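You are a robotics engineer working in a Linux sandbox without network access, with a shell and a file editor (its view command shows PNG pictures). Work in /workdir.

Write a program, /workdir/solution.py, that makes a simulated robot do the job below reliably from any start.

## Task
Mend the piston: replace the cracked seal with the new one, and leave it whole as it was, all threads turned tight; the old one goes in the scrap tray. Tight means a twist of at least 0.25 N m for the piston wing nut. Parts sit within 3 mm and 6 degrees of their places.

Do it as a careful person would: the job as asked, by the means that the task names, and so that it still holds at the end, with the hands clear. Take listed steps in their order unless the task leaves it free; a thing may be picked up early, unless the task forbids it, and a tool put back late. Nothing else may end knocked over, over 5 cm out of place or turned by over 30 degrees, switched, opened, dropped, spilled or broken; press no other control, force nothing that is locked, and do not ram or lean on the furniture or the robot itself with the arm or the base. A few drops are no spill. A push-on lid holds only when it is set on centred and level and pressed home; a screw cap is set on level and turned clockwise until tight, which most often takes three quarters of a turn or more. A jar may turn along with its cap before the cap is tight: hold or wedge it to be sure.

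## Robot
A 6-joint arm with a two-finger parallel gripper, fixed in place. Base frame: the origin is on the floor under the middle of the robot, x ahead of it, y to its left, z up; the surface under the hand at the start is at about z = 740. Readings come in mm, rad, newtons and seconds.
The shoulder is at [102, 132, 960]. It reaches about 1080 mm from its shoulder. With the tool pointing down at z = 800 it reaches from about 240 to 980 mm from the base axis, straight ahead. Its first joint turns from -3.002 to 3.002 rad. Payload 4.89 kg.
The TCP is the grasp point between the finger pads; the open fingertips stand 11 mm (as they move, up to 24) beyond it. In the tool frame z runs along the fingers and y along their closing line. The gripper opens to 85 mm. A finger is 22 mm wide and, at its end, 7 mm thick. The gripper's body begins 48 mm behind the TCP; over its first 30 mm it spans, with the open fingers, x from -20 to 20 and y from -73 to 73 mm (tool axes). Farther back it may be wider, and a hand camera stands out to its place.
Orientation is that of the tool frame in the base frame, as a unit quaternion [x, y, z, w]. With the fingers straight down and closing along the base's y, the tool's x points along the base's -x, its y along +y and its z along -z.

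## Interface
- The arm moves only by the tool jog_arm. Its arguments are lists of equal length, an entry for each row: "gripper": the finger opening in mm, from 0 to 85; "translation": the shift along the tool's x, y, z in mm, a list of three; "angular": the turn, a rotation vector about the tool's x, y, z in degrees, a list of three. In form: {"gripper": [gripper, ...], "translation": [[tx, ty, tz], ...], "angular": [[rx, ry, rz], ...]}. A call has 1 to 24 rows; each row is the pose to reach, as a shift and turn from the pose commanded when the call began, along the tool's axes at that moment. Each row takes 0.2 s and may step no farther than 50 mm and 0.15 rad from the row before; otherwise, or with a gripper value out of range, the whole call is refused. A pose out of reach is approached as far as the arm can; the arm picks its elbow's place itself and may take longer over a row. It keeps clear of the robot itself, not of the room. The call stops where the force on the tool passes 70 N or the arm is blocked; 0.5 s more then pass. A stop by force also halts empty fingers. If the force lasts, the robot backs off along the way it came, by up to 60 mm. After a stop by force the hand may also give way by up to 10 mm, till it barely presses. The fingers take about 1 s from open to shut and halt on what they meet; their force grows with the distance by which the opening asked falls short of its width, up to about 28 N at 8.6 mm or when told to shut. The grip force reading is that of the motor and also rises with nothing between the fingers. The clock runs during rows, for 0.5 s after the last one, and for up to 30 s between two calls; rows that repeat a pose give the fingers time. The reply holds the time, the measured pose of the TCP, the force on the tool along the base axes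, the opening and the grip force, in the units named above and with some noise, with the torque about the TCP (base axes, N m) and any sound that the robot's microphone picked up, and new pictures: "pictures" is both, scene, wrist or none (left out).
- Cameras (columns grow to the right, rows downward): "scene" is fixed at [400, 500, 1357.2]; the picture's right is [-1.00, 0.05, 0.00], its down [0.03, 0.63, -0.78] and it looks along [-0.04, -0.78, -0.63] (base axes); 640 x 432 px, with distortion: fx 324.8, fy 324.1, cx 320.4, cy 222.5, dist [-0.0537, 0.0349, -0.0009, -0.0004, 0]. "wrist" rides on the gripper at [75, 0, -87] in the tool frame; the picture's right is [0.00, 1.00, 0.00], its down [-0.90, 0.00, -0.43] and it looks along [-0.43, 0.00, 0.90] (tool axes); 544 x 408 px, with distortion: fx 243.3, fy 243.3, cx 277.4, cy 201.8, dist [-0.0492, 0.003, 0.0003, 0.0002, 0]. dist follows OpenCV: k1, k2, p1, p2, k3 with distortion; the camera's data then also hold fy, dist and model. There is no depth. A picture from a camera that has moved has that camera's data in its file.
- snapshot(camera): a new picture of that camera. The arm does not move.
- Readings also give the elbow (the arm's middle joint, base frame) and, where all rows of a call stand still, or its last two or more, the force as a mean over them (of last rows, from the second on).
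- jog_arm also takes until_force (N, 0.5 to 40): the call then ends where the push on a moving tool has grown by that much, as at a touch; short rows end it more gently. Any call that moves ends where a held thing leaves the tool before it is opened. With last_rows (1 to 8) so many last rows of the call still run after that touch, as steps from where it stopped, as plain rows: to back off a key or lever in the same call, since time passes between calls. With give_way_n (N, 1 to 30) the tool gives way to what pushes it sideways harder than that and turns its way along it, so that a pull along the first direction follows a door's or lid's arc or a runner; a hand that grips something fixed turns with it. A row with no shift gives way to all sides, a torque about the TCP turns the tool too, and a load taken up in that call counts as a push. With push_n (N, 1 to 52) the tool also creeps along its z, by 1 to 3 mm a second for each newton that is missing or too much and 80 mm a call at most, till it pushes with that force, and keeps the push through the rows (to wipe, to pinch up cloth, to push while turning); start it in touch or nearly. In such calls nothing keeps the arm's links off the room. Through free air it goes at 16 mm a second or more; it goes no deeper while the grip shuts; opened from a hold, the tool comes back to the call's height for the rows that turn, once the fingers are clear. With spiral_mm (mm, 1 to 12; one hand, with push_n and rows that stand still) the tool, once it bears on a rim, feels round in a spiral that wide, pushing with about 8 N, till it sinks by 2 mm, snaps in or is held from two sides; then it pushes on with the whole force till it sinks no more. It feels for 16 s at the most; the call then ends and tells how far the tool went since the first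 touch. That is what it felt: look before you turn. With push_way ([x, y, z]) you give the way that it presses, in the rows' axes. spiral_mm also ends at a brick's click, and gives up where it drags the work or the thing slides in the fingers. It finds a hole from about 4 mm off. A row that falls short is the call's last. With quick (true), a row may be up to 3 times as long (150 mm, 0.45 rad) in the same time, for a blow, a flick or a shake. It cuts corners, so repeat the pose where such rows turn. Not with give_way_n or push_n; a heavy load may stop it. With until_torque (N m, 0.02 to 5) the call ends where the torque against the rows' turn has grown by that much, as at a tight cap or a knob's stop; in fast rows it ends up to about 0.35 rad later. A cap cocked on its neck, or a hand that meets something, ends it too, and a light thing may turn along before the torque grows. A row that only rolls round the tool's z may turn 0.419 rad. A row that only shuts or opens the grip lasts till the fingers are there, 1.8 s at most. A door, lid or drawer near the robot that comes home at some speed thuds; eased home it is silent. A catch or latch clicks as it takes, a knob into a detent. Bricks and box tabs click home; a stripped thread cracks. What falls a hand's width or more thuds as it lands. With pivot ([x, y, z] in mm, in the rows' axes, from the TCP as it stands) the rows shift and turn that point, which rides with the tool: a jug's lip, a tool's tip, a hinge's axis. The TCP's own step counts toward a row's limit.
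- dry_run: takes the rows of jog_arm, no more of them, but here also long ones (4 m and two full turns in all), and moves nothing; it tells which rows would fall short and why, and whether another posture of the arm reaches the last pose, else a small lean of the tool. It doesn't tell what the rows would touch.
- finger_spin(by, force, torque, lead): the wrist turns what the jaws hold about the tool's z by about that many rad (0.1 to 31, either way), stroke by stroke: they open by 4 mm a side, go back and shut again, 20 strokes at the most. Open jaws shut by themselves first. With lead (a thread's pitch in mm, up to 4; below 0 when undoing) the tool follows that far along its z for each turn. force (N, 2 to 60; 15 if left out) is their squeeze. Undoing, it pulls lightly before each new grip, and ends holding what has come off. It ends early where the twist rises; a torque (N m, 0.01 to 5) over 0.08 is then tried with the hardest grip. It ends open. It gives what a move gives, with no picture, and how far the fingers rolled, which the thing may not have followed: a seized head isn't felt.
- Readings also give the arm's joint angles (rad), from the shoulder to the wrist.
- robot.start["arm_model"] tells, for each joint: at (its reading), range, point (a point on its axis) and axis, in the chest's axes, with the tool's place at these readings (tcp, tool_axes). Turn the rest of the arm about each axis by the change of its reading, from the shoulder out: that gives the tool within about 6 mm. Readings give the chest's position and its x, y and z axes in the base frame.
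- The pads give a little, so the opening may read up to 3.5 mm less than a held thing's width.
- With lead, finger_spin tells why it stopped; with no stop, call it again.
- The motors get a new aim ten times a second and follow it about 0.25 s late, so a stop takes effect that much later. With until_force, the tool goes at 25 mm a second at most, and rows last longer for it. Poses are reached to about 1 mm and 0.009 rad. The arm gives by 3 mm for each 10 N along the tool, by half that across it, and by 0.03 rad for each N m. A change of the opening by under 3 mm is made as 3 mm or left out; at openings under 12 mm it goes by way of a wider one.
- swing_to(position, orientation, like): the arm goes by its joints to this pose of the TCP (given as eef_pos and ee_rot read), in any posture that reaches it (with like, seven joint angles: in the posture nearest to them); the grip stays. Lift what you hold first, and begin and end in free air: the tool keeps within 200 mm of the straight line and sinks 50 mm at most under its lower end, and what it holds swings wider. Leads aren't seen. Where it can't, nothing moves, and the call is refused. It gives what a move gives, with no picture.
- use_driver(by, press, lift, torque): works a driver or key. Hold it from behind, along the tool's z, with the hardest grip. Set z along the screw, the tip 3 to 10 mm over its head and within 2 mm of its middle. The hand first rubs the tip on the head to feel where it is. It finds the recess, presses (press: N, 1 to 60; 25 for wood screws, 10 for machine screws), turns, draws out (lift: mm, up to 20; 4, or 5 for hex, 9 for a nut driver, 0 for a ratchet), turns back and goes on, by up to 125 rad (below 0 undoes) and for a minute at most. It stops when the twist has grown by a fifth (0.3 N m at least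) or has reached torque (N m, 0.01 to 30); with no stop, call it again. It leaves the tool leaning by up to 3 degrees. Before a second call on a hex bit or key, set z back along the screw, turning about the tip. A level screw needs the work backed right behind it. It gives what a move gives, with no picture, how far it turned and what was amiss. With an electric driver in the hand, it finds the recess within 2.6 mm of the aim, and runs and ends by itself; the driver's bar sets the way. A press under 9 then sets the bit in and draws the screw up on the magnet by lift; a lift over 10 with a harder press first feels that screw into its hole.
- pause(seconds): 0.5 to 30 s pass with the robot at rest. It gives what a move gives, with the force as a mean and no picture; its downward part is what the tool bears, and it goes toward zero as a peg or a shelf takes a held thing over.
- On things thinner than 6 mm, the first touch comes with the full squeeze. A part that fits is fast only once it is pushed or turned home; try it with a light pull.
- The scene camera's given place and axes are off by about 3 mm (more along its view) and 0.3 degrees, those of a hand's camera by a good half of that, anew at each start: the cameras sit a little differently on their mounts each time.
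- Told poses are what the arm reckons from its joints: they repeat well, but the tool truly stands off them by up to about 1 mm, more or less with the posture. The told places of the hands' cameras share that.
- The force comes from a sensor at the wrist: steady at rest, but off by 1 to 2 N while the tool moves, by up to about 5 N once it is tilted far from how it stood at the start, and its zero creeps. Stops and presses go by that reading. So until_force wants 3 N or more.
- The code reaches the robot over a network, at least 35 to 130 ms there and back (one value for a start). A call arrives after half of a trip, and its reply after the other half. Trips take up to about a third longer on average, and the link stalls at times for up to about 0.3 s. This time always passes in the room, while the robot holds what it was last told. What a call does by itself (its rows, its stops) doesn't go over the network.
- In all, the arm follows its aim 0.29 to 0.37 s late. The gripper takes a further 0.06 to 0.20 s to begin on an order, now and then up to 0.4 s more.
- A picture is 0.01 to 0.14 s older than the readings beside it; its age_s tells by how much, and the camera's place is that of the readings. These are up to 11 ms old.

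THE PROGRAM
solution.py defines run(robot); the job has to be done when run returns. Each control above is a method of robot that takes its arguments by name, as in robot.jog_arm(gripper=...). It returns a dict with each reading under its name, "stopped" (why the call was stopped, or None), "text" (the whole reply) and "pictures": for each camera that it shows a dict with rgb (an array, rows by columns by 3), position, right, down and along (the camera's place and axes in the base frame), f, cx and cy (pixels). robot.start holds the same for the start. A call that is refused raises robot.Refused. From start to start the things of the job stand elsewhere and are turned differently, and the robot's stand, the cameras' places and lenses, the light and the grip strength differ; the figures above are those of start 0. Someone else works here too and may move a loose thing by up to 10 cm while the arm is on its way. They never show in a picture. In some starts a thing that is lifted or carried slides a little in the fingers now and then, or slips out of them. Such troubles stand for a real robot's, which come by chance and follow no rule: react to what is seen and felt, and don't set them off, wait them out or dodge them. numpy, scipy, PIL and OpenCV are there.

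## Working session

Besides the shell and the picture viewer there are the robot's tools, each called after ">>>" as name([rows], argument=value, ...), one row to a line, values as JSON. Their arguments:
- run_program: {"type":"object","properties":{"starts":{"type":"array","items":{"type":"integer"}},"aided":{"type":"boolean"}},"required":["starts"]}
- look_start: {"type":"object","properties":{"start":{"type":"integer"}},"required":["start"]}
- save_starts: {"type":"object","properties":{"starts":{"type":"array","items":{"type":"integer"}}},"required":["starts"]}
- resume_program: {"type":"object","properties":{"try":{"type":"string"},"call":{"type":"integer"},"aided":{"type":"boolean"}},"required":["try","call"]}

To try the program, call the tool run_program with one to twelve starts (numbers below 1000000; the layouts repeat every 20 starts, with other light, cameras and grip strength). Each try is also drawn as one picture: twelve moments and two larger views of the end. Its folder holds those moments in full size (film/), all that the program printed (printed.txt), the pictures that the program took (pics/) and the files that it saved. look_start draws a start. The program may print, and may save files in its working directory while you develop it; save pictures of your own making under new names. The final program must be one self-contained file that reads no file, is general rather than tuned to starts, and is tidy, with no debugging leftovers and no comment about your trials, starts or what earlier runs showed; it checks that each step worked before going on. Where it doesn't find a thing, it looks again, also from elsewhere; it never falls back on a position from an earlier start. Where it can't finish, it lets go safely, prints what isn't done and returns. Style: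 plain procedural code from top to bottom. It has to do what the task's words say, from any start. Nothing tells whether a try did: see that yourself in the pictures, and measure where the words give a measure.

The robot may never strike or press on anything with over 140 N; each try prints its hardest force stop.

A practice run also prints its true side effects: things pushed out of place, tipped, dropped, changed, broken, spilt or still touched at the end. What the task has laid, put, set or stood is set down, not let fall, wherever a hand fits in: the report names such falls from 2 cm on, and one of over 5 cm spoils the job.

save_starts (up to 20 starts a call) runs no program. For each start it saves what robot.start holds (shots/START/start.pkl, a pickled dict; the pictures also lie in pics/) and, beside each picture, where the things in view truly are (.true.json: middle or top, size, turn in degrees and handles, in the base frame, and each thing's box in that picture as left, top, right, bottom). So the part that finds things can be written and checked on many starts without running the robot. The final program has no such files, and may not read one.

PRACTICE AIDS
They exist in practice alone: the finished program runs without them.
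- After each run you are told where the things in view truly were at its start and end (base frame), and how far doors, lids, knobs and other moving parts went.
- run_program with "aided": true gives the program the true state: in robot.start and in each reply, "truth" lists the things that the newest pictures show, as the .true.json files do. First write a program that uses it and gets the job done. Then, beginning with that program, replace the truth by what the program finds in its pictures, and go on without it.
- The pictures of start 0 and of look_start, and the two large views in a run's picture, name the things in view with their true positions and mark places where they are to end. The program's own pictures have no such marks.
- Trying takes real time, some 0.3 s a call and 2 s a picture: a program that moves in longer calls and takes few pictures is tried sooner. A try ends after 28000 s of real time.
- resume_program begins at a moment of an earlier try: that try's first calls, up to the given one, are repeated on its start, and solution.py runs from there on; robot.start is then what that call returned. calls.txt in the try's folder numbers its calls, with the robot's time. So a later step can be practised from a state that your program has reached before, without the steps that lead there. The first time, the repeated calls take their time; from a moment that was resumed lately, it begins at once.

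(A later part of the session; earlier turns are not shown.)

>>> run_program(starts=[300,301,302,303,304,305,306,307,308,309,310,311])

```text
start 300: the program ran to its end; ended at 735 s after 362 calls; force stops 0; side effects: none; picture: runs/044_start300/film.png
truly, at the start (base frame, mm): seal middle [492.0, 13.0, 747.0], turned 137.0 degrees; piston spacer middle [600.0, -150.0, 841.0], turned -90.0 degrees; seal middle [600.0, -150.0, 850.0], turned -90.0 degrees; brass follower middle [600.0, -150.0, 862.0], turned -90.0 degrees; piston wing nut middle [600.0, -150.0, 878.0], turned -90.0 degrees; cracked seal middle [600.0, -150.0, 822.0], turned -90.0 degrees; scrap top [493.0, -247.0, 744.0], turned -113.0 degrees
truly, at the end (base frame, mm): seal middle [600.0, -151.0, 822.0], turned 122.0 degrees; piston spacer middle [600.0, -151.0, 841.0], turned -91.0 degrees; seal middle [600.0, -151.0, 850.0], turned -140.0 degrees; brass follower middle [600.0, -150.0, 862.0], turned -78.0 degrees; piston wing nut middle [600.0, -150.0, 878.0], turned 82.0 degrees; cracked seal middle [495.0, -246.0, 751.0], turned -45.0 degrees; scrap top [493.0, -247.0, 744.0], turned -113.0 degrees; scrap tray middle [493.0, -247.0, 753.0], turned -113.0 degrees; lettered back board middle [625.0, -592.0, 794.0], turned 0.0 degrees; post knob middle [470.0, -595.0, 753.0], turned -90.0 degrees
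Trying again: the seal slipped out of the fingers.
The piston is mended.

start 301: the program ran to its end; ended at 711 s after 360 calls; force stops 0; side effects: none; picture: runs/044_start301/film.png
truly, at the start (base frame, mm): seal middle [567.0, -44.0, 747.0], turned -150.0 degrees; piston spacer middle [650.0, -150.0, 841.0], turned -90.0 degrees; seal middle [650.0, -150.0, 850.0], turned -90.0 degrees; brass follower middle [650.0, -150.0, 862.0], turned -90.0 degrees; piston wing nut middle [650.0, -150.0, 878.0], turned -90.0 degrees; cracked seal middle [650.0, -150.0, 822.0], turned -90.0 degrees; scrap top [715.0, -238.0, 744.0], turned -118.0 degrees
truly, at the end (base frame, mm): seal middle [651.0, -150.0, 822.0], turned -159.0 degrees; piston spacer middle [651.0, -150.0, 841.0], turned -90.0 degrees; seal middle [651.0, -150.0, 850.0], turned -30.0 degrees; brass follower middle [650.0, -150.0, 862.0], turned -91.0 degrees; piston wing nut middle [650.0, -150.0, 878.0], turned 90.0 degrees; cracked seal middle [716.0, -236.0, 751.0], turned -130.0 degrees; scrap top [715.0, -238.0, 744.0], turned -118.0 degrees; scrap tray middle [715.0, -238.0, 753.0], turned -118.0 degrees; pump piston leaflet middle [949.0, -233.0, 873.0], turned -93.0 degrees; lettered back board middle [675.0, -592.0, 794.0], turned 0.0 degrees
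Trying again: the seal is no longer where it was.
The piston is mended.

start 302: the program ran to its end; ended at 674 s after 335 calls; force stops 0; side effects: none; picture: runs/044_start302/film.png
truly, at the start (base frame, mm): seal middle [713.0, 49.0, 747.0], turned -22.0 degrees; piston spacer middle [800.0, -150.0, 841.0], turned -90.0 degrees; seal middle [800.0, -150.0, 850.0], turned -90.0 degrees; brass follower middle [800.0, -150.0, 862.0], turned -90.0 degrees; piston wing nut middle [800.0, -150.0, 878.0], turned -90.0 degrees; cracked seal middle [800.0, -150.0, 822.0], turned -90.0 degrees; scrap top [863.0, -308.0, 744.0], turned -112.0 degrees
truly, at the end (base frame, mm): seal middle [801.0, -150.0, 822.0], turned -37.0 degrees; piston spacer middle [800.0, -150.0, 841.0], turned -91.0 degrees; seal middle [800.0, -150.0, 850.0], turned -90.0 degrees; brass follower middle [801.0, -150.0, 862.0], turned -91.0 degrees; piston wing nut middle [800.0, -150.0, 878.0], turned 89.0 degrees; cracked seal middle [864.0, -307.0, 751.0], turned -122.0 degrees; scrap top [863.0, -308.0, 744.0], turned -112.0 degrees; scrap tray middle [863.0, -308.0, 753.0], turned -112.0 degrees; pump piston leaflet middle [1116.0, -276.0, 873.0], turned -101.0 degrees; lettered back board middle [825.0, -592.0, 794.0], turned 0.0 degrees; sloping side board middle [825.0, -630.0, 785.0], turned 0.0 degrees; board holder middle [825.0, -630.0, 754.0], turned 0.0 degrees; sloping side board middle [825.0, -668.0, 785.0], turned 0.0 degrees
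The piston is mended.

start 303: the program ran to its end; ended at 897 s after 465 calls; force stops 0; side effects: none; picture: runs/044_start303/film.png
truly, at the start (base frame, mm): seal middle [524.0, -94.0, 747.0], turned -144.0 degrees; piston spacer middle [600.0, -200.0, 841.0], turned -90.0 degrees; seal middle [600.0, -200.0, 850.0], turned -90.0 degrees; brass follower middle [600.0, -200.0, 862.0], turned -90.0 degrees; piston wing nut middle [600.0, -200.0, 878.0], turned -90.0 degrees; cracked seal middle [600.0, -200.0, 822.0], turned -90.0 degrees; scrap top [707.0, -224.0, 744.0], turned -101.0 degrees
truly, at the end (base frame, mm): seal middle [601.0, -201.0, 822.0], turned -156.0 degrees; piston spacer middle [601.0, -201.0, 841.0], turned -95.0 degrees; seal middle [600.0, -201.0, 850.0], turned -113.0 degrees; brass follower middle [601.0, -200.0, 862.0], turned -96.0 degrees; piston wing nut middle [600.0, -200.0, 878.0], turned -95.0 degrees; cracked seal middle [708.0, -223.0, 751.0], turned -31.0 degrees; scrap top [707.0, -224.0, 744.0], turned -101.0 degrees; scrap tray middle [707.0, -224.0, 753.0], turned -101.0 degrees; pump piston leaflet middle [933.0, -243.0, 873.0], turned -93.0 degrees
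Trying again: the wing nut slipped out of the fingers.
Trying again: the follower slipped out of the fingers.
Trying again: the spacer slipped out of the fingers.
Trying again: the follower slipped out of the fingers.
Trying again: the follower slipped out of the fingers.
Trying again: the wing nut slipped out of the fingers.
The piston is mended.

start 304: the program ran to its end; ended at 746 s after 362 calls; force stops 0; side effects: none; picture: runs/044_start304/film.png
truly, at the start (base frame, mm): seal middle [664.0, -264.0, 747.0], turned 67.0 degrees; piston spacer middle [700.0, -150.0, 841.0], turned -90.0 degrees; seal middle [700.0, -150.0, 850.0], turned -90.0 degrees; brass follower middle [700.0, -150.0, 862.0], turned -90.0 degrees; piston wing nut middle [700.0, -150.0, 878.0], turned -90.0 degrees; cracked seal middle [700.0, -150.0, 822.0], turned -90.0 degrees; scrap top [693.0, 29.0, 744.0], turned 116.0 degrees
truly, at the end (base frame, mm): seal middle [700.0, -149.0, 822.0], turned 65.0 degrees; piston spacer middle [701.0, -150.0, 841.0], turned -91.0 degrees; seal middle [701.0, -150.0, 850.0], turned -91.0 degrees; brass follower middle [701.0, -150.0, 862.0], turned -113.0 degrees; piston wing nut middle [700.0, -150.0, 878.0], turned -115.0 degrees; cracked seal middle [695.0, 30.0, 751.0], turned -74.0 degrees; scrap top [693.0, 29.0, 744.0], turned 116.0 degrees; scrap tray middle [693.0, 29.0, 753.0], turned 116.0 degrees; pump piston leaflet middle [996.0, -196.0, 873.0], turned -100.0 degrees
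Trying again: the wing nut is no longer where it was.
The piston is mended.

start 305: the program ran to its end; ended at 825 s after 409 calls; force stops 0; side effects: none; picture: runs/044_start305/film.png
truly, at the start (base frame, mm): seal middle [640.0, -178.0, 747.0], turned 34.0 degrees; piston spacer middle [700.0, -150.0, 841.0], turned -90.0 degrees; seal middle [700.0, -150.0, 850.0], turned -90.0 degrees; brass follower middle [700.0, -150.0, 862.0], turned -90.0 degrees; piston wing nut middle [700.0, -150.0, 878.0], turned -90.0 degrees; cracked seal middle [700.0, -150.0, 822.0], turned -90.0 degrees; scrap top [782.0, -198.0, 744.0], turned -93.0 degrees; post knob middle [570.0, -595.0, 753.0], turned -90.0 degrees; post knob middle [570.0, -655.0, 753.0], turned -90.0 degrees; lettered back board middle [725.0, -592.0, 794.0], turned 0.0 degrees
truly, at the end (base frame, mm): seal middle [700.0, -150.0, 822.0], turned -27.0 degrees; piston spacer middle [700.0, -149.0, 841.0], turned -127.0 degrees; seal middle [701.0, -150.0, 850.0], turned -89.0 degrees; brass follower middle [700.0, -149.0, 862.0], turned -91.0 degrees; piston wing nut middle [700.0, -150.0, 878.0], turned 91.0 degrees; cracked seal middle [785.0, -196.0, 751.0], turned -34.0 degrees; scrap top [782.0, -198.0, 744.0], turned -93.0 degrees; scrap tray middle [782.0, -198.0, 753.0], turned -93.0 degrees; pump piston leaflet middle [1010.0, -225.0, 873.0], turned -108.0 degrees
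Trying again: the seal slipped out of the fingers.
Trying again: the spacer is no longer where it was.
The piston is mended.

start 306: the program ran to its end; ended at 674 s after 340 calls; force stops 0; side effects: none; picture: runs/044_start306/film.png
truly, at the start (base frame, mm): seal middle [570.0, 4.0, 747.0], turned -75.0 degrees; piston spacer middle [650.0, -100.0, 841.0], turned -90.0 degrees; seal middle [650.0, -100.0, 850.0], turned -90.0 degrees; brass follower middle [650.0, -100.0, 862.0], turned -90.0 degrees; piston wing nut middle [650.0, -100.0, 878.0], turned -90.0 degrees; cracked seal middle [650.0, -100.0, 822.0], turned -90.0 degrees; scrap top [749.0, -223.0, 744.0], turned -103.0 degrees
truly, at the end (base frame, mm): seal middle [651.0, -100.0, 822.0], turned -84.0 degrees; piston spacer middle [650.0, -100.0, 841.0], turned -80.0 degrees; seal middle [651.0, -100.0, 850.0], turned -91.0 degrees; brass follower middle [650.0, -100.0, 862.0], turned -91.0 degrees; piston wing nut middle [650.0, -100.0, 878.0], turned 89.0 degrees; cracked seal middle [751.0, -221.0, 751.0], turned -41.0 degrees; scrap top [749.0, -223.0, 744.0], turned -103.0 degrees; scrap tray middle [749.0, -223.0, 753.0], turned -103.0 degrees; pump piston leaflet middle [988.0, -168.0, 873.0], turned -82.0 degrees; lettered back board middle [675.0, -542.0, 794.0], turned 0.0 degrees; sloping side board middle [675.0, -580.0, 785.0], turned 0.0 degrees
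The piston is mended.

start 307: the program ran to its end; ended at 673 s after 342 calls; force stops 0; side effects: none; picture: runs/044_start307/film.png
truly, at the start (base frame, mm): seal middle [554.0, 57.0, 747.0], turned 23.0 degrees; piston spacer middle [600.0, -50.0, 841.0], turned -90.0 degrees; seal middle [600.0, -50.0, 850.0], turned -90.0 degrees; brass follower middle [600.0, -50.0, 862.0], turned -90.0 degrees; piston wing nut middle [600.0, -50.0, 878.0], turned -90.0 degrees; cracked seal middle [600.0, -50.0, 822.0], turned -90.0 degrees; scrap top [694.0, -229.0, 744.0], turned -57.0 degrees
truly, at the end (base frame, mm): seal middle [601.0, -50.0, 822.0], turned 13.0 degrees; piston spacer middle [601.0, -50.0, 841.0], turned -92.0 degrees; seal middle [601.0, -51.0, 850.0], turned -90.0 degrees; brass follower middle [599.0, -50.0, 862.0], turned -91.0 degrees; piston wing nut middle [600.0, -50.0, 878.0], turned 87.0 degrees; cracked seal middle [695.0, -227.0, 751.0], turned 0.0 degrees; scrap top [694.0, -229.0, 744.0], turned -57.0 degrees; scrap tray middle [694.0, -229.0, 753.0], turned -57.0 degrees; pump piston leaflet middle [912.0, -80.0, 873.0], turned -93.0 degrees; lettered back board middle [625.0, -492.0, 794.0], turned 0.0 degrees; board holder middle [625.0, -530.0, 754.0], turned 0.0 degrees
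The piston is mended.

start 308: the program ran to its end; ended at 652 s after 334 calls; force stops 0; side effects: none; picture: runs/044_start308/film.png
truly, at the start (base frame, mm): seal middle [738.0, 100.0, 747.0], turned -144.0 degrees; piston spacer middle [800.0, -100.0, 841.0], turned -90.0 degrees; seal middle [800.0, -100.0, 850.0], turned -90.0 degrees; brass follower middle [800.0, -100.0, 862.0], turned -90.0 degrees; piston wing nut middle [800.0, -100.0, 878.0], turned -90.0 degrees; cracked seal middle [800.0, -100.0, 822.0], turned -90.0 degrees; scrap top [887.0, -253.0, 744.0], turned -96.0 degrees
truly, at the end (base frame, mm): seal middle [801.0, -101.0, 822.0], turned -159.0 degrees; piston spacer middle [800.0, -100.0, 841.0], turned -95.0 degrees; seal middle [801.0, -100.0, 850.0], turned -90.0 degrees; brass follower middle [801.0, -100.0, 862.0], turned -95.0 degrees; piston wing nut middle [800.0, -100.0, 878.0], turned -89.0 degrees; cracked seal middle [889.0, -251.0, 751.0], turned -110.0 degrees; scrap top [887.0, -253.0, 744.0], turned -96.0 degrees; scrap tray middle [887.0, -253.0, 753.0], turned -96.0 degrees; pump piston leaflet middle [1102.0, -198.0, 873.0], turned -79.0 degrees; lettered back board middle [825.0, -542.0, 794.0], turned 0.0 degrees; sloping side board middle [825.0, -580.0, 785.0], turned 0.0 degrees; board holder middle [825.0, -580.0, 754.0], turned 0.0 degrees; sloping side board middle [825.0, -618.0, 785.0], turned 0.0 degrees
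The piston is mended.

start 309: the program ran to its end; ended at 689 s after 339 calls; force stops 0; side effects: none; picture: runs/044_start309/film.png
truly, at the start (base frame, mm): seal middle [738.0, 45.0, 747.0], turned -168.0 degrees; piston spacer middle [700.0, -150.0, 841.0], turned -90.0 degrees; seal middle [700.0, -150.0, 850.0], turned -90.0 degrees; brass follower middle [700.0, -150.0, 862.0], turned -90.0 degrees; piston wing nut middle [700.0, -150.0, 878.0], turned -90.0 degrees; cracked seal middle [700.0, -150.0, 822.0], turned -90.0 degrees; scrap top [596.0, -102.0, 744.0], turned -156.0 degrees
truly, at the end (base frame, mm): seal middle [701.0, -150.0, 822.0], turned 177.0 degrees; seal middle [700.0, -149.0, 850.0], turned -89.0 degrees; brass follower middle [701.0, -149.0, 862.0], turned -91.0 degrees; piston wing nut middle [700.0, -150.0, 878.0], turned 91.0 degrees; cracked seal middle [598.0, -100.0, 751.0], turned -87.0 degrees; scrap top [596.0, -102.0, 744.0], turned -156.0 degrees; scrap tray middle [596.0, -102.0, 753.0], turned -156.0 degrees
The piston is mended.

start 310: the program ran to its end; ended at 768 s after 377 calls; force stops 0; side effects: none; picture: runs/044_start310/film.png
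truly, at the start (base frame, mm): seal middle [565.0, -41.0, 747.0], turned 113.0 degrees; piston spacer middle [650.0, -100.0, 841.0], turned -90.0 degrees; seal middle [650.0, -100.0, 850.0], turned -90.0 degrees; brass follower middle [650.0, -100.0, 862.0], turned -90.0 degrees; piston wing nut middle [650.0, -100.0, 878.0], turned -90.0 degrees; cracked seal middle [650.0, -100.0, 822.0], turned -90.0 degrees; scrap top [737.0, -166.0, 744.0], turned -78.0 degrees
truly, at the end (base frame, mm): seal middle [651.0, -100.0, 822.0], turned 103.0 degrees; piston spacer middle [650.0, -100.0, 841.0], turned -96.0 degrees; seal middle [651.0, -100.0, 850.0], turned -90.0 degrees; brass follower middle [650.0, -100.0, 862.0], turned -92.0 degrees; piston wing nut middle [650.0, -100.0, 878.0], turned 90.0 degrees; cracked seal middle [739.0, -165.0, 751.0], turned -101.0 degrees; scrap top [737.0, -166.0, 744.0], turned -78.0 degrees; scrap tray middle [737.0, -166.0, 753.0], turned -78.0 degrees; pump piston leaflet middle [948.0, -101.0, 873.0], turned -86.0 degrees; lettered back board middle [675.0, -542.0, 794.0], turned 0.0 degrees
Trying again: the seal is no longer where it was.
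Trying again: the wing nut has shifted in the fingers.
The piston is mended.

start 311: the program ran to its end; ended at 819 s after 413 calls; force stops 0; side effects: none; picture: runs/044_start311/film.png
truly, at the start (base frame, mm): seal middle [561.0, -641.0, 747.0], turned -98.0 degrees; piston spacer middle [495.0, -636.0, 841.0], turned -135.0 degrees; seal middle [495.0, -636.0, 850.0], turned -135.0 degrees; brass follower middle [495.0, -636.0, 862.0], turned -135.0 degrees; piston wing nut middle [495.0, -636.0, 878.0], turned -135.0 degrees; cracked seal middle [495.0, -636.0, 822.0], turned -135.0 degrees; scrap top [459.0, -814.0, 744.0], turned -144.0 degrees
truly, at the end (base frame, mm): seal middle [494.0, -637.0, 822.0], turned 29.0 degrees; piston spacer middle [494.0, -636.0, 841.0], turned -140.0 degrees; seal middle [495.0, -637.0, 850.0], turned -145.0 degrees; brass follower middle [494.0, -637.0, 862.0], turned -140.0 degrees; piston wing nut middle [495.0, -636.0, 878.0], turned 38.0 degrees; cracked seal middle [461.0, -813.0, 751.0], turned -143.0 degrees; scrap top [459.0, -814.0, 744.0], turned -144.0 degrees; scrap tray middle [459.0, -814.0, 753.0], turned -144.0 degrees; pump piston leaflet middle [738.0, -865.0, 873.0], turned -129.0 degrees; lettered back board middle [200.0, -967.0, 794.0], turned -45.0 degrees; sloping side board middle [173.0, -993.0, 785.0], turned -45.0 degrees; board holder middle [173.0, -993.0, 754.0], turned -45.0 degrees; sloping side board middle [146.0, -1020.0, 785.0], turned -45.0 degrees; post knob middle [88.0, -859.0, 753.0], turned -135.0 degrees
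Trying again: the seal slipped out of the fingers.
Trying again: the spacer slipped out of the fingers.
Trying again: the seal has shifted in the fingers.
The piston is mended.
```

View /workdir/runs/044_start309/film.png

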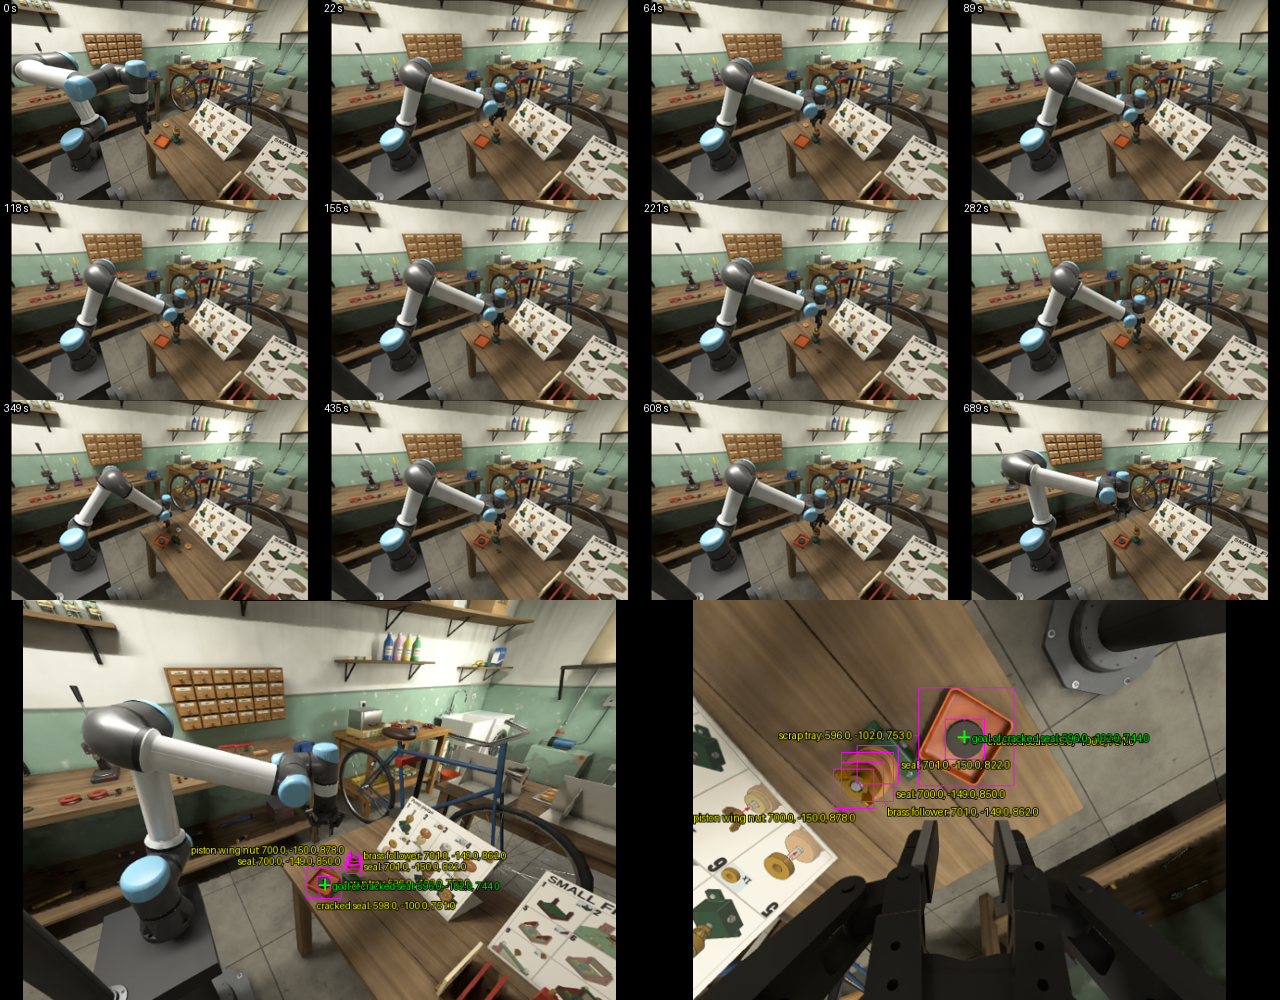

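View /workdir/runs/044_start303/film.png

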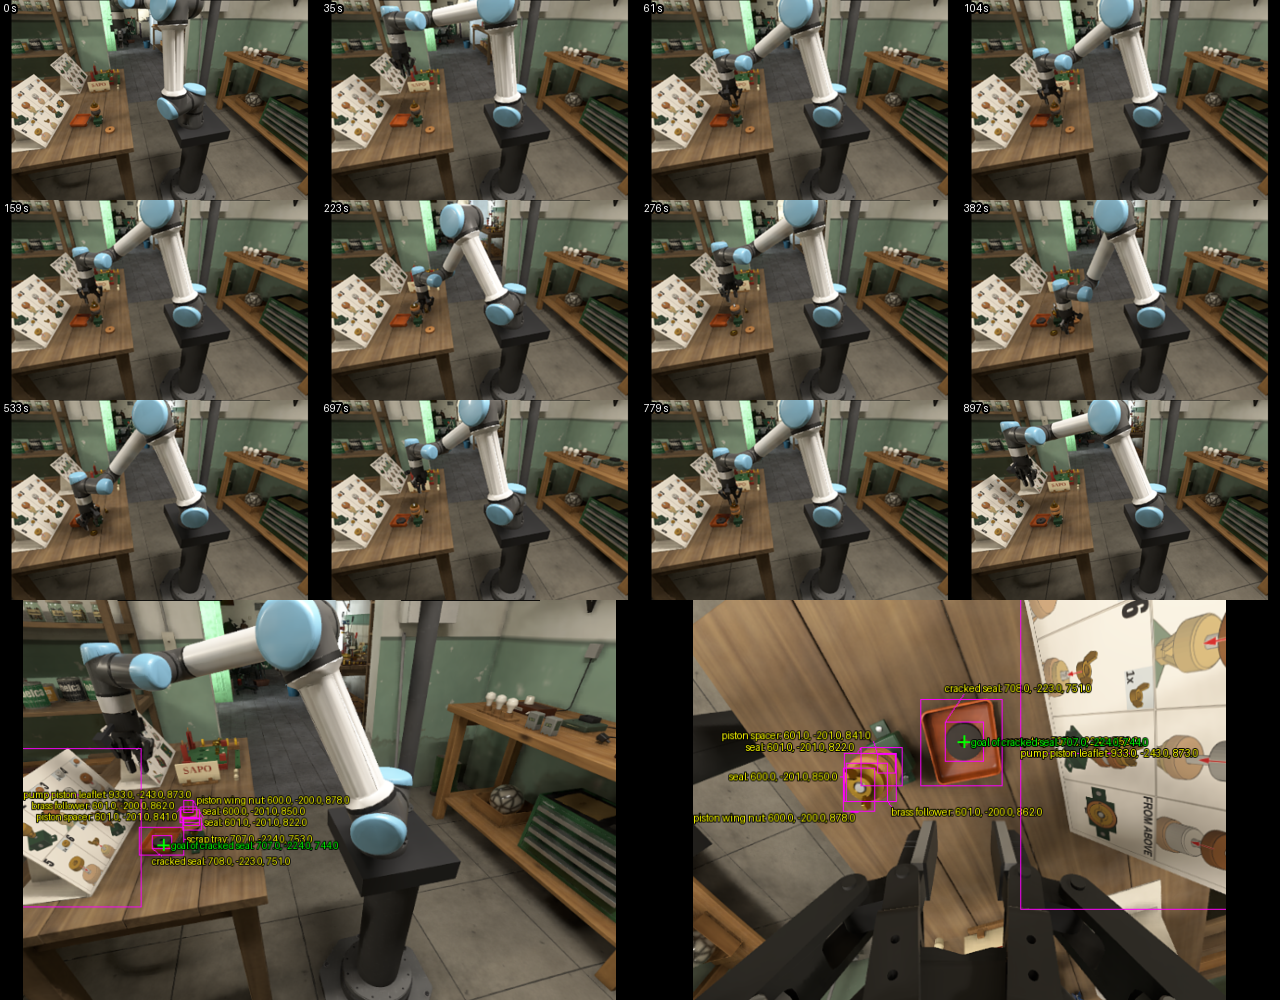

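```bash
cd /workdir && sed -n 336,405p solution.py && ls runs/044_start309 runs/044_start309/film
```

```text
        for start, end in zip(corners, corners[1:]):
            if (eye - start)[1] * face > 0 or (eye - start) @ np.cross(end - start, [0, side, 0]) > 0:
                edges.append(line(start, end, 3))
    return edges


def part_outlines(part, eye, up):
    """A part's edges as seen from eye, and plain lines on those of its faces that look up. All in its own axes."""
    (inner, outer, bottom, top), foot = part.body[0], part.body[-1][2]
    edges = [circle(*ring) for ring in part.rings]
    aside = distance(eye[:2], 0)
    if aside > outer:
        for turn in bearing(eye) + np.arccos(outer / aside) * np.array([1, -1]):
            flank = outer * heading(turn)
            edges.append(line([*flank, foot], [*flank, top], int((top - foot) / 2.5 * aside / distance(eye, 0))))
    wall = circle(outer, (top + foot) / 2)
    plain = [wall[:, wall[0, :, :2] @ up[:2] > 0.6 * outer]]
    if abs(up[2]) > 0.5:
        plain.append(circle((inner + outer) / 2, top if up[2] > 0 else bottom))
    plain = np.concatenate(plain, 1)
    if part.name == 'wing nut':
        edges, plain = edges + wing_edges(eye), plain[:, abs(plain[0, :, 1]) > 3.5]
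        if abs(up[1]) > 0.5:
            faces = [line((side * 15, 2 * up[1], 9), (side * 20.5, 2 * up[1], 20), 8) for side in (1, -1)]
            plain = np.concatenate([plain] + faces, 1)
    return unhidden(edges, part.body, eye), plain


def edge_strength(view, outline, gap):
    """How much brightness and tint change across each point of an outline, over gap pixels to either side."""
    pixels, ahead = project(view, outline)
    across = (ahead - pixels)[..., ::-1] * [1, -1]
    across *= gap / np.maximum(np.linalg.norm(across, axis=-1, keepdims=True), 1e-9)
    change = (sample(view.rgb, pixels + across) - sample(view.rgb, pixels - across)) / sample(view.light, pixels)
    return (change.mean(-1) ** 2 + 12 * change.var(-1)) ** 0.25


def fit_outline(sights, origin, frame, refine, freedom):
    """Find the shift and turn with which outlines lie on edges and plain lines do not.

    A sight is a view, an outline and a plain line. Each freedom (x, y, z along the frame's axes; rx, ry, rz about
    them) gives the span and the step of its search. So many of the best trials are then refined.
    """
    index = [['x', 'y', 'z', 'rx', 'ry', 'rz'].index(name) for name in freedom]
    spans, steps = np.array(list(freedom.values()), float).T

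    def poses(trials):
        full = np.zeros((len(trials), 6))
        full[:, index] = trials
        return origin + full[:, :3] @ frame.T, frame @ Rotation.from_rotvec(full[:, 3:]).as_matrix()

    def quality(trials, gap):
        (places, turns), total = poses(trials), 0
        for view, outline, plain in sights:
            both = np.concatenate([outline, plain], 1)[:, None] @ turns.transpose(0, 2, 1) + places[:, None]
            strength = edge_strength(view, both, gap)
            total = total + strength[:, :outline.shape[1]].mean(1) - strength[:, outline.shape[1]:].mean(1)
        return total / len(sights)

    trials = np.array(list(itertools.product(*map(np.arange, -spans, spans + steps / 2, steps))))
    rough = np.concatenate([quality(batch, 1.6 if refine else 2.4)
                            for batch in np.array_split(trials, len(trials) // 1000 + 1)])
    best, score = trials[rough.argmax()], -np.inf if refine else rough.max()
    for first in trials[np.argsort(-rough)[:refine]]:
        result = minimize(lambda trial: -quality([trial], 1.0)[0], first, method='Nelder-Mead',
                          bounds=list(zip(-spans - steps, spans + steps)),
                          options=dict(initial_simplex=[first, *(first + np.diag(steps / 2))], xatol=0.02, fatol=0.001))
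        if -result.fun > score:
            best, score = result.x, -result.fun
    places, turns = poses([best])
runs/044_start309:
calls.txt
film
film.png
pics
printed.txt
solution.py

runs/044_start309/film:
00_0s.png
01_22s.png
02_64s.png
03_89s.png
04_118s.png
05_155s.png
06_221s.png
07_282s.png
08_349s.png
09_435s.png
10_608s.png
11_689s.png
```

```bash
cd /workdir && sed -n 700,1175p solution.py
```

```text
    """Points all over the fingers, their links, the body and the camera, in the tool's axes."""
    inner = opening / 2
    side = np.vstack([
        box_points((-11, inner, 0), (11, inner + 8, tip_length(opening))),
        box_points((-11, inner, -18), (11, inner + 14, 0)),
        box_points((-19, inner, -48), (19, inner + 30, -18)),
        box_points((-20, 0, -85), (20, 73, -48))])
    return np.vstack([side, side * [1, -1, 1], *[circle(40, z)[0, ::2] for z in (-82, -105, -130)],
                      box_points((-58, -20, -122), (-40, 20, -80)), box_points((40, -16, -110), (96, 16, -80))])


def wrist_joints(job, pos, axes):
    """Points along the wrist, from the hand to the forearm's end."""
    last = pos - np.outer([150, 195, 242], axes[:, 2])
    across = np.append(heading(bearing(last[2] - job.shoulder) + np.pi / 2), 0)
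    inward = np.cross(across, axes[:, 2])
    first = last[2] + 100 * inward / distance(inward, 0)
    return np.vstack([last, first, first - 127 * across])


def clearance(points, columns):
    points = points[:, None]
    return np.maximum(distance(points[..., :2], columns[:, :2]) - columns[:, 2], points[..., 2] - columns[:, 3]).min()


def tray_clearance(job, points, xy):
    """How well points keep above the tray's rim, or on the same side of its wall as xy."""
    outside = outside_tray(job, points[:, :2])
    return np.maximum(outside if outside_tray(job, xy) > 0 else -outside - TRAY_WALL, points[:, 2] - TRAY_RIM).min()


def obstacles(job, part):
    """Everything but this part and the tray, as upright columns: x, y, radius, height."""
    stacked = [other.seat + other.height for other in job.parts if other.where == 'rod' and other is not part]
    stack = (28, max(stacked)) if stacked else (23, 85)
    columns = [(*job.piston, *column) for column in ((6, ROD_TOP), stack, (36, 34), (50, 8))]
    columns += [(*other.xy, max(other.width / 2, 24), other.height) for other in other_loose_parts(job, part)]
    return np.array(columns + [(*xy, 8, 200) for xy in job.leaflet])


def make_plan(job, columns, pos, yaw, tilt, opening):
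    """A pose of the hand, with the room that it leaves the hand and the wrist, and a score for choosing among poses."""
    axes = hand_axes(yaw, tilt)
    points, wrist = hand_points(opening) @ axes.T + pos, wrist_joints(job, pos, axes)
    stretch = distance(wrist[3] + [0, 0, job.table], job.shoulder)
    close = columns[distance(columns[:, :2], pos[:2]) < max(200, distance(job.piston, pos[:2]) + 1)]
    room = min(clearance(points, close), tray_clearance(job, points, pos[:2] + 15 * axes[:2, 2]),
               clearance(wrist, columns) - 55, wrist[:, 2].min() - 75, REACH - stretch, stretch - 230, 20)
    score = 3 * min(room, 8) + 0.3 * room - 2 * abs(yaw - middle_yaw(pos))
    return SimpleNamespace(xy=pos[:2], height=pos[2], yaw=yaw, tilt=tilt, room=room, score=score)


def wrist_yaws(xy, yaws=None):
    """These yaws, or else many, as the wrist takes them over xy."""
    middle = middle_yaw(xy)
    return middle + (np.linspace(-2.8, 2.8, 29) if yaws is None else np.clip(wrap(yaws - middle), -2.9, 2.9))


def make_grip(point, width, yaws, up, final=False, squeeze=40, tilts=TILTS):
    """up is the direction in the part that the hand should turn upright. Only in a final grip can it be delivered."""
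    return SimpleNamespace(point=point, width=width, yaws=yaws, up=up, final=final, tilts=tilts,
                           squeeze=SQUEEZE if final else squeeze)


def grips(part):
    """The ways to take a loose part. The first can right it; the second only gets it out of a tight spot."""
    axis, vertical = part.axes[:, 2], np.array([0, 0, 1.0])
    middle, slant = part.foot + axis * part.body[0][3] / 2, distance(axis[:2], 0)
    if part.name == 'wing nut':
        along = bearing(part.axes[:, 0]) + np.array([0, np.pi])
        hub = make_grip(middle, part.width, along, vertical, final=axis[2] > 0.85)
        if abs(axis[2]) < 0.35:  # on its side, one wing lies too low: the fingers' edges take the hub below the wings
            return [make_grip(part.foot - axis * 6, part.width, along + np.pi / 2, axis, tilts=[0.0]), hub]
        tips = make_grip(part.foot + axis * 16, 48, along + np.pi / 2, axis, squeeze=6)
        return [hub, tips] if hub.final else [tips, hub]
    up = axis * (np.sign(axis[2]) if part.any_way_up else 1)
    if slant < 0.2:
        return [make_grip(middle, part.width, None, up, final=True)]
    along, across = bearing(axis) + np.array([0, np.pi]), part.width * abs(axis[2]) + part.height * slant
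    return [make_grip(middle, part.width, along, up),
            make_grip(middle + vertical * 0.3 * part.width * slant, across, along + np.pi / 2, vertical)]


def lean_of(up, yaw):
    """How far a direction leans to the camera's side. One that points down is righted by leaning the hand back."""
    return wrap(np.arctan2(heading(yaw) @ up[:2], up[2]) - 0.7) + 0.7


def pad_point(grip, bottom, tilt):
    """Where the grip's point lies in the tool's axes, with the fingers as deep as the part's bottom lets them."""
    high, sin, cos = max(grip.point[2] - bottom - 1.5, 1), np.sin(tilt), np.cos(tilt)
    inset = min(high / (sin + cos), 11) if tilt else 11  # from the pads' lower edge
    return np.array([11 - inset, 0, tip_length(grip.width) - min((high - inset * sin) / cos, 10)])


def grip_plan(job, part):
    """A pose for taking a loose part that leaves the hand room and hasn't just failed, or None."""
    columns, bottom = obstacles(job, part), part.foot[2] + (corners(part) @ part.axes[2]).min()
    for grip in grips(part):
        plans = []
        for tilt, yaw in itertools.product(grip.tilts, wrist_yaws(part.xy, grip.yaws)):
            pos = grip.point - hand_axes(yaw, tilt) @ pad_point(grip, bottom, tilt)
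            plan = make_plan(job, columns, pos, yaw, tilt, grip.width + 6)
            plan.grip, plan.level_tilt = grip, tilt - lean_of(grip.up, yaw)
            failures = sum(abs(wrap(old.yaw - yaw)) < 0.3 and old.tilt == tilt for old in part.failed)
            still_leaning = abs(plan.level_tilt - np.clip(plan.level_tilt, LEAST_TILT, MOST_TILT))
            plan.score -= 8 * (tilt > 0) + 10 * tilt + 40 * max(still_leaning - 0.5, 0) + 7 * failures ** 2
            if plan.room > 5 * failures - min(part.nudges, 3):
                plans.append(plan)
        if plans:
            return max(plans, key=lambda plan: plan.score)
    return None


def free_place(job, part):
    """A place on bare wood with room round it, near the piston and rather on the robot's side."""
    room = np.minimum(depth_inside(job.bare), outside_tray(job, job.grid))
    for x, y, radius, _ in obstacles(job, part):
        room = np.minimum(room, distance(job.grid, (x, y)) - radius)
    apart, reach = distance(job.grid, job.piston), distance(job.grid, 0)
    score = np.minimum(room, 58) - 0.08 * apart - 0.06 * np.maximum(reach - distance(job.piston, 0), 0)
    if part.name != 'wing nut':  # what can roll is kept away from the table's edge
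        score += 0.2 * np.minimum(depth_inside(job.tabletop), 120)
    score[(apart < 110) | (abs(reach - 610) > 270) | (room < part.width / 2 + 12)] = -99
    if score.max() == -99:
        raise GiveUp(f'there is no room to set the {part.name} down')
    return peaks(score, job.grid, -99, 1000)[0]


# ---------------------------------------------------------------- taking and setting down

def note_hold(job, part, ready=True, level_tilt=0.0):
    """Note how a part sits in the hand: whether it can be delivered so, and at which tilt of the hand it is level."""
    job.held, part.where, part.ready, part.level_tilt = part, 'hand', ready, level_tilt
    part.failed, part.nudges = [], 0
    part.held_foot = (part.foot + [0, 0, job.table] - job.pos) @ job.axes
    part.held_axes, part.hang = job.axes.T @ part.axes, part.held_foot[2]


def close_on(job, part, width, squeeze=SQUEEZE):
    if not max(width - 0.4 * squeeze, 6) < set_opening(job, max(width - squeeze, 0)) < width + 3:
        part.where = 'lost'
        set_opening(job, width + 12)
        raise Mishap(f'the fingers did not close on the {part.name}')


def let_go(job, opening):
    job.held = None
    set_opening(job, opening)


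def set_down(job, part, xy, spare=12):
    """Lower a part until it bears, as upright as the hand can hold it, and see how it has settled."""
    tilt, columns = np.clip(part.level_tilt, LEAST_TILT, MOST_TILT), obstacles(job, part)
    points = corners(part) @ part.held_axes.T + part.held_foot
    fingertips = [(x, 0, tip_length(job.reply['width'])) for x in (-11, 11)]
    height = floor_at(job, xy) - (np.vstack([points, fingertips]) @ hand_axes(0, tilt)[2]).min()
    middle, opening = part.held_foot + part.held_axes[:, 2] * part.height / 2, np.ptp(points[:, 1]) + spare
    plans = [make_plan(job, columns, at_height(xy - hand_axes(yaw, tilt)[:2] @ middle, height), yaw, tilt, opening)
             for yaw in wrist_yaws(xy)]
    plan = max(plans, key=lambda plan: plan.score)
    travel(job, plan.xy, height + 35, plan.yaw, tilt)
    if not move(job, plan.xy, height + 10, step=12, until_force=6)['stopped']:
        move(job, plan.xy, height - 12, step=2, rest=2, until_force=4)
    if not job.reply['stopped'] or hand_height(job) > height + 18:
        job.bare &= distance(job.grid, xy) > 30
        raise Mishap(f'the {part.name} did not come to rest where it should')
    axes = job.axes @ part.held_axes
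    if 0.9 < tilt - part.level_tilt < 1.7:  # drawn along the table, a part on its edge turns over between the fingers
        drag(job, -24 * heading(plan.yaw), 15)
    let_go(job, opening)
    foot = at_height(xy - axes[:2, 2] * part.height / 2, floor_at(job, xy) - (corners(part) @ axes[2]).min())
    note_pose(part, 'lost', foot, axes)
    rise(job, height + 50)
    if not (see_on_table(job, part, 9) if part.ready else locate(job, part, xy)):
        raise Mishap(f'the {part.name} does not lie where it was set down')


def park(job, part):
    for _ in range(3):
        xy = free_place(job, part)
        travel(job, xy, OVER_ROD, middle_yaw(xy))
        patch = make_grid(xy, 36, CELL)
        things, seen = colour_plan(job, [look(job)], patch, 8, 'tan', 'brass', 'steel', 'black', 'orange')
        if things.sum() < 0.05 * seen.sum():
            return set_down(job, part, xy)
        job.bare &= distance(job.grid, xy) > 30
    raise GiveUp(f'there is no clear place for the {part.name}')


def scrap(job, part):
    away = job.tray.xy - job.piston
    middle = middle_yaw(job.tray.xy)
    yaw = middle + np.clip(wrap(bearing(away) - middle), -2.7, 2.7)
    travel(job, job.tray.xy - 70 * heading(yaw), OVER_ROD + 30, yaw)
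    if not find_tray(job, [look(job)]):
        survey(job)
    set_down(job, part, job.tray.xy, spare=8)
    if not in_tray(job, part.xy):
        raise Mishap('the cracked seal is not in the tray')


def nudge(job, part):
    """Draw a part out of a spot where no grip fits, under the shut fingertips."""
    columns, top = obstacles(job, part), part.foot[2] + (corners(part) @ part.axes[2]).max()
    touch = at_height(part.xy, top - 4)
    plans = [make_plan(job, columns, touch - hand_axes(yaw, tilt)[:, 2] * tip_length(0), yaw, tilt, 0)
             for tilt in TILTS for yaw in wrist_yaws(part.xy)]
    plan = max(plans, key=lambda plan: plan.score - 20 * plan.tilt)

    def room_along(way):
        path = [at_height(part.xy + length * heading(way), 0)[None] for length in (8, 16, 30)]
        return sum(min(clearance(point, columns), tray_clearance(job, point, part.xy)) for point in path)

    part.where, part.nudges = 'lost', part.nudges + 1
    set_opening(job, 0)
    travel(job, plan.xy, plan.height + 22, plan.yaw, plan.tilt)
    if move(job, plan.xy, plan.height - 14, step=1.5, until_force=3)['stopped']:
        drag(job, 26 * heading(max(np.arange(24) * np.pi / 12, key=room_along)), 4)
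    raise Mishap(f'the {part.name} lay in too tight a spot')


def pick_up(job, part):
    plan, seen_at = grip_plan(job, part) or nudge(job, part), part.xy
    grip, part.where = plan.grip, 'lost'
    ready = grip.final and not plan.tilt and abs(plan.level_tilt) < 0.1 and grip.up[2] > 0.98
    part.failed.append(plan)
    set_opening(job, grip.width + np.clip(plan.room + 5, 6, 12))
    travel(job, plan.xy, plan.height + 45, plan.yaw, plan.tilt)
    if ready and not see_on_table(job, part, 4.5):
        raise Mishap(f'the {part.name} is no longer where it was')
    move(job, plan.xy + part.xy - seen_at, plan.height, step=8, until_force=6)
    if hand_height(job) > plan.height + 5:
        part.where = 'lost'
        raise Mishap(f'the fingers met something on their way to the {part.name}')
    close_on(job, part, grip.width, grip.squeeze)
    note_hold(job, part, ready, 0.0 if ready else plan.level_tilt)
    rise(job, plan.height + 32, step=15)


def take_off(job, part):
    """Draw a part up off the rod."""
    set_opening(job, part.width + 14)
    travel(job, job.piston, OVER_ROD, middle_yaw(job.piston))
    if move(job, job.piston, part.foot[2] + 2 + tip_length(part.width), step=12, until_force=8)['stopped']:
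        part.where = 'lost'
        raise Mishap(f'the fingers met something on their way to the {part.name}')
    close_on(job, part, part.width)
    note_hold(job, part)
    move(job, job.piston, OVER_ROD, step=8)


def find_lost(job, part):
    """A part that was lost near the rod may be on it; else it lies on the table."""
    set_opening(job, 70)
    if distance(part.xy, job.piston) < 30 and find_on_rod(job, part):
        return
    if not (find_on_table(job, part) or find_on_rod(job, part)):
        raise GiveUp(f'the {part.name} was not found')


# ---------------------------------------------------------------- building up

def hold_over_rod(job, part, yaw):
    """See how the part sits in the fingers, and bring its bore over the rod. Returns the hand's place for that."""
    across = heading(yaw + np.pi / 2)
    travel(job, job.piston + 55 * across * np.copysign(1, (job.pos[:2] - job.piston) @ across), OVER_ROD, yaw)
    views, frame = [look(job)], job.axes * [1, -1, -1]
    freedom = dict(rz=(0.3, 0.15)) if part.name == 'wing nut' else dict(ry=(0.2, 0.1))
    fit = fit_part(job, views, part, job.pos - frame[:, 2] * part.hang, frame=frame, x=(6, 0.5), y=(1, 1), **freedom)
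    if not fit.found or abs(fit.x) > 2.5 or fit.axes[2, 2] < np.cos(0.1):
        park(job, part)
        raise Mishap(f'the {part.name} has shifted in the fingers')
    xy = job.piston - fit.x * heading(yaw)
    move(job, xy, OVER_ROD)
    move(job, xy, ROD_TOP - part.bore + part.hang + 5, step=12)
    return xy


def put_on(job, part):
    """Slide a part down the rod and press it home."""
    yaw, entry = middle_yaw(job.piston), ROD_TOP - part.bore + part.hang
    xy = hold_over_rod(job, part, yaw)
    if move(job, xy, entry - 12, step=2, rest=2, until_force=14)['stopped'] and hand_height(job) > entry - 8:
        send(job, [(*job.aim, job.opening)] * 2, push_n=14, spiral_mm=4)
        if hand_height(job) > entry - 8:
            rise(job, OVER_ROD, step=10)
            park(job, part)
            raise Mishap(f'the {part.name} did not go onto the rod')
    move(job, job.aim[0][:2], part.seat + part.hang - 4, step=5, rest=2, until_force=20)
    top = part.seat + part.height
    highest = max(hand_height(job) - part.hang + part.height, top)  # it may have caught on the rod
    let_go(job, part.width + 14)
    part.where, part.xy = 'lost', job.piston
    move(job, job.piston, highest + 45)
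    for force in (20, 40):
        if abs(feel_top(job, top, highest, yaw, force) - top) < 1.5:
            note_pose(part, 'rod', at_height(job.piston, part.seat))
            return
    raise Mishap(f'the {part.name} does not sit on its seat')


# ---------------------------------------------------------------- the wing nut

def nut_yaw(job, wings, way):
    """The yaw that has the wings between the fingers and leaves the wrist half a turn: way is 1 to screw on, -1 off."""
    middle = middle_yaw(job.piston)
    return middle + np.clip(way * np.pi / 2 + wrap(wings - middle - way * np.pi / 2, np.pi), -2.9, 2.9)


def on_thread(job, pos):
    """Pull lightly on the gripped nut, whose grip rests at pos."""
    return send(job, [(pos + [0, 0, 5], job.aim[1], 10)] * 3)['contact_force'][2] < -4.5


def unscrew(job, nut):
    """Turn the nut by half turns until it comes away. One that only lies on the rod's end must not be turned."""
    yaw, level = nut_yaw(job, bearing(nut.axes[:, 0]), -1), nut.foot[2]
    nut.where, hang = 'lost', 1.5 + tip_length(nut.width)
    set_opening(job, 58)
    travel(job, job.piston, OVER_ROD, yaw)
    for stroke in range(20):
        move(job, job.piston, level + hang, yaw, step=15)
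        turn = np.pi if stroke else 0.0
        level = min(level + PITCH * turn / (2 * np.pi), ROD_TOP)
        pos = at_height(job.piston, job.table + level + hang)
        send(job, [(*job.aim, 10)] + roll_rows(job, -turn, pos, 10, 0.39 if stroke > 1 else 0.16), until_torque=1.5)
        if not on_thread(job, pos):
            note_pose(nut, 'rod', job.pos - [0, 0, job.table + hang], level_axes(hand_angles(job)[0]))
            note_hold(job, nut)
            move(job, job.piston, OVER_ROD, step=10)
            return
        send(job, [(pos, job.aim[1], 10)] + roll_rows(job, hand_angles(job)[0] - yaw, pos, 58))
    raise GiveUp('the wing nut does not come off')


def start_thread(job, nut, yaw):
    """Set the nut on the rod's end and give it its first half turn. Returns the hand's height after that."""
    xy = hold_over_rod(job, nut, yaw)
    off_centre = (xy - job.piston) @ heading(yaw)
    for _ in range(2):
        move(job, xy, ROD_TOP + nut.hang - 7, step=1.5, rest=2, until_force=4)
        level = job.pos[2] - PITCH / 2
        send(job, [(at_height(job.piston + off_centre * heading(turn), level - 1.5), hand_axes(turn), 10)
                   for turn in np.linspace(yaw, yaw - np.pi, 24)], until_torque=0.5)
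        if on_thread(job, at_height(job.aim[0][:2], level)):
            job.held, nut.where, nut.xy = None, 'lost', job.piston
            return level
        rise(job, ROD_TOP + nut.hang + 5)
        move(job, xy, ROD_TOP + nut.hang + 5, yaw)
    rise(job, OVER_ROD)
    park(job, nut)
    raise Mishap('the wing nut did not take the thread')


def screw_on(job, nut):
    """Run the nut down by half turns, then tighten it by small steps until the twist is well over what is asked."""
    yaw = nut_yaw(job, job.first_wings + 0.05, 1)
    level = start_thread(job, nut, yaw)
    for stroke in range(1, 18):
        pos = at_height(job.piston, level - min(stroke - 1, 11) * PITCH / 2)
        send(job, [(at_height(job.aim[0][:2], pos[2]), job.aim[1], opening) for opening in (10, 58)]
             + roll_rows(job, hand_angles(job)[0] - yaw, pos, 58))
        move(job, job.piston, pos[2] - job.table, yaw)
        rows = [(*job.aim, 10)] * 2 + roll_rows(job, np.pi, pos - [0, 0, PITCH / 2], 10, 0.39 if stroke < 11 else 0.16)
        if send(job, rows, until_torque=0.5)['stopped']:
            break
    for _ in range(20):
        twist = send(job, roll_rows(job, 0.04, job.aim[0], 10)[1:] * 4)['wrist_torque'][2]
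        if twist > TIGHT:
            break
    set_opening(job, 58)
    if not (find_on_rod(job, nut) and twist > TIGHT and abs(nut.foot[2] - nut.seat) < 2):
        raise Mishap('the wing nut is not down and tight')


# ---------------------------------------------------------------- the job

def bring(job, part, deliver):
    """Take a part from wherever it is and deliver it, starting afresh after a mishap."""
    for _ in range(TRIES):
        try:
            if part.where == 'lost':
                find_lost(job, part)
            if part.where == 'rod':
                (unscrew if part.name == 'wing nut' else take_off)(job, part)
            elif part.where == 'table':
                pick_up(job, part)
            if part.ready:
                return deliver(job, part)
            park(job, part)  # it had tumbled or lay in a tight spot, so it is first set down properly
        except Mishap as mishap:
            print(f'Trying again: {mishap}.')
            rise(job, OVER_ROD, step=15)
    raise GiveUp(f'the {part.name} could not be handled')


def make_part(name, seat, where, xy):
    part = SimpleNamespace(name=name, seat=seat, any_way_up=name == 'follower', failed=[], nudges=0, **SHAPES[name])
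    note_pose(part, where, at_height(xy, seat))
    return part


def is_cracked(job, seal):
    """The cracked seal has gone dark; a sound one is tan."""
    travel(job, job.piston, OVER_ROD, middle_yaw(job.piston))
    view, face = look(job), circle(17, seal.height) + at_height(job.piston, job.table + seal.seat)
    return colour_at(job, view, face, 'black', 'steel').mean() > colour_at(job, view, face, 'tan').mean()


def mend(job):
    find_piston(job)
    measure_piston(job)
    stack = [make_part(name, seat, 'rod', job.piston) for name, seat in STACK]
    nut, new_seal = stack[0], make_part('seal', 0, 'lost', job.piston)
    job.parts = stack + [new_seal]
    measure_height(job, nut)
    job.first_wings = bearing(nut.axes[:, 0])
    if not find_on_table(job, new_seal):
        raise GiveUp('the new seal was not found')

    parked = []
    for part in stack:
        if part.name == 'seal' and is_cracked(job, part):
            break
        bring(job, part, park)
        parked.append(part)
    else:
        raise GiveUp('neither seal looks cracked')
    old_seal, new_seal.seat = part, part.seat
    old_seal.colour, old_seal.any_way_up = 'black', True
    bring(job, old_seal, scrap)
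    job.to_do.remove('scrap the cracked seal')

    bring(job, new_seal, put_on)
    job.to_do.remove('fit the new seal')
    for part in reversed(parked[1:]):
        bring(job, part, put_on)
    job.to_do.remove('put the other parts back')
    bring(job, nut, screw_on)
    job.to_do.remove('tighten the wing nut')

    if not (find_on_table(job, old_seal) and in_tray(job, old_seal.xy)):
        bring(job, old_seal, scrap)


def withdraw(job):
    """Set down what the hand still holds, and lift it clear."""
    try:
        if job.held:
            rise(job, OVER_ROD, step=10)
            park(job, job.held)
    except (Mishap, GiveUp, job.robot.Refused) as trouble:
        print(f'While letting go: {trouble}.')
    part, job.held = job.held, None
    if part:
        move(job, job.pos[:2], part.hang - 5, step=5, until_force=5)
    set_opening(job, max(job.opening, min(job.reply['width'] + 12, 85)))
    rise(job, OVERVIEW - 60)


def run(robot):
    pos, axes = read_pose(robot.start)
    job = SimpleNamespace(
        robot=robot, reply=robot.start, pos=pos, axes=axes, aim=(pos, axes), opening=85.0, held=None,
        table=ROUGH_TABLE, wood=USUAL_WOOD, camera_error=np.zeros(3), piston=pos[:2], parts=[],
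        shoulder=np.add(robot.start['chest position'], robot.start['arm_model']['point'][0]),
        to_do=['scrap the cracked seal', 'fit the new seal', 'put the other parts back', 'tighten the wing nut',
               'make sure that the cracked seal lies in the tray'])
    try:
        mend(job)
    except (Mishap, GiveUp, robot.Refused) as trouble:
        print(f'Stopping: {trouble}. Not done: {", ".join(job.to_do)}.')
    else:
        print('The piston is mended.')
    withdraw(job)
```

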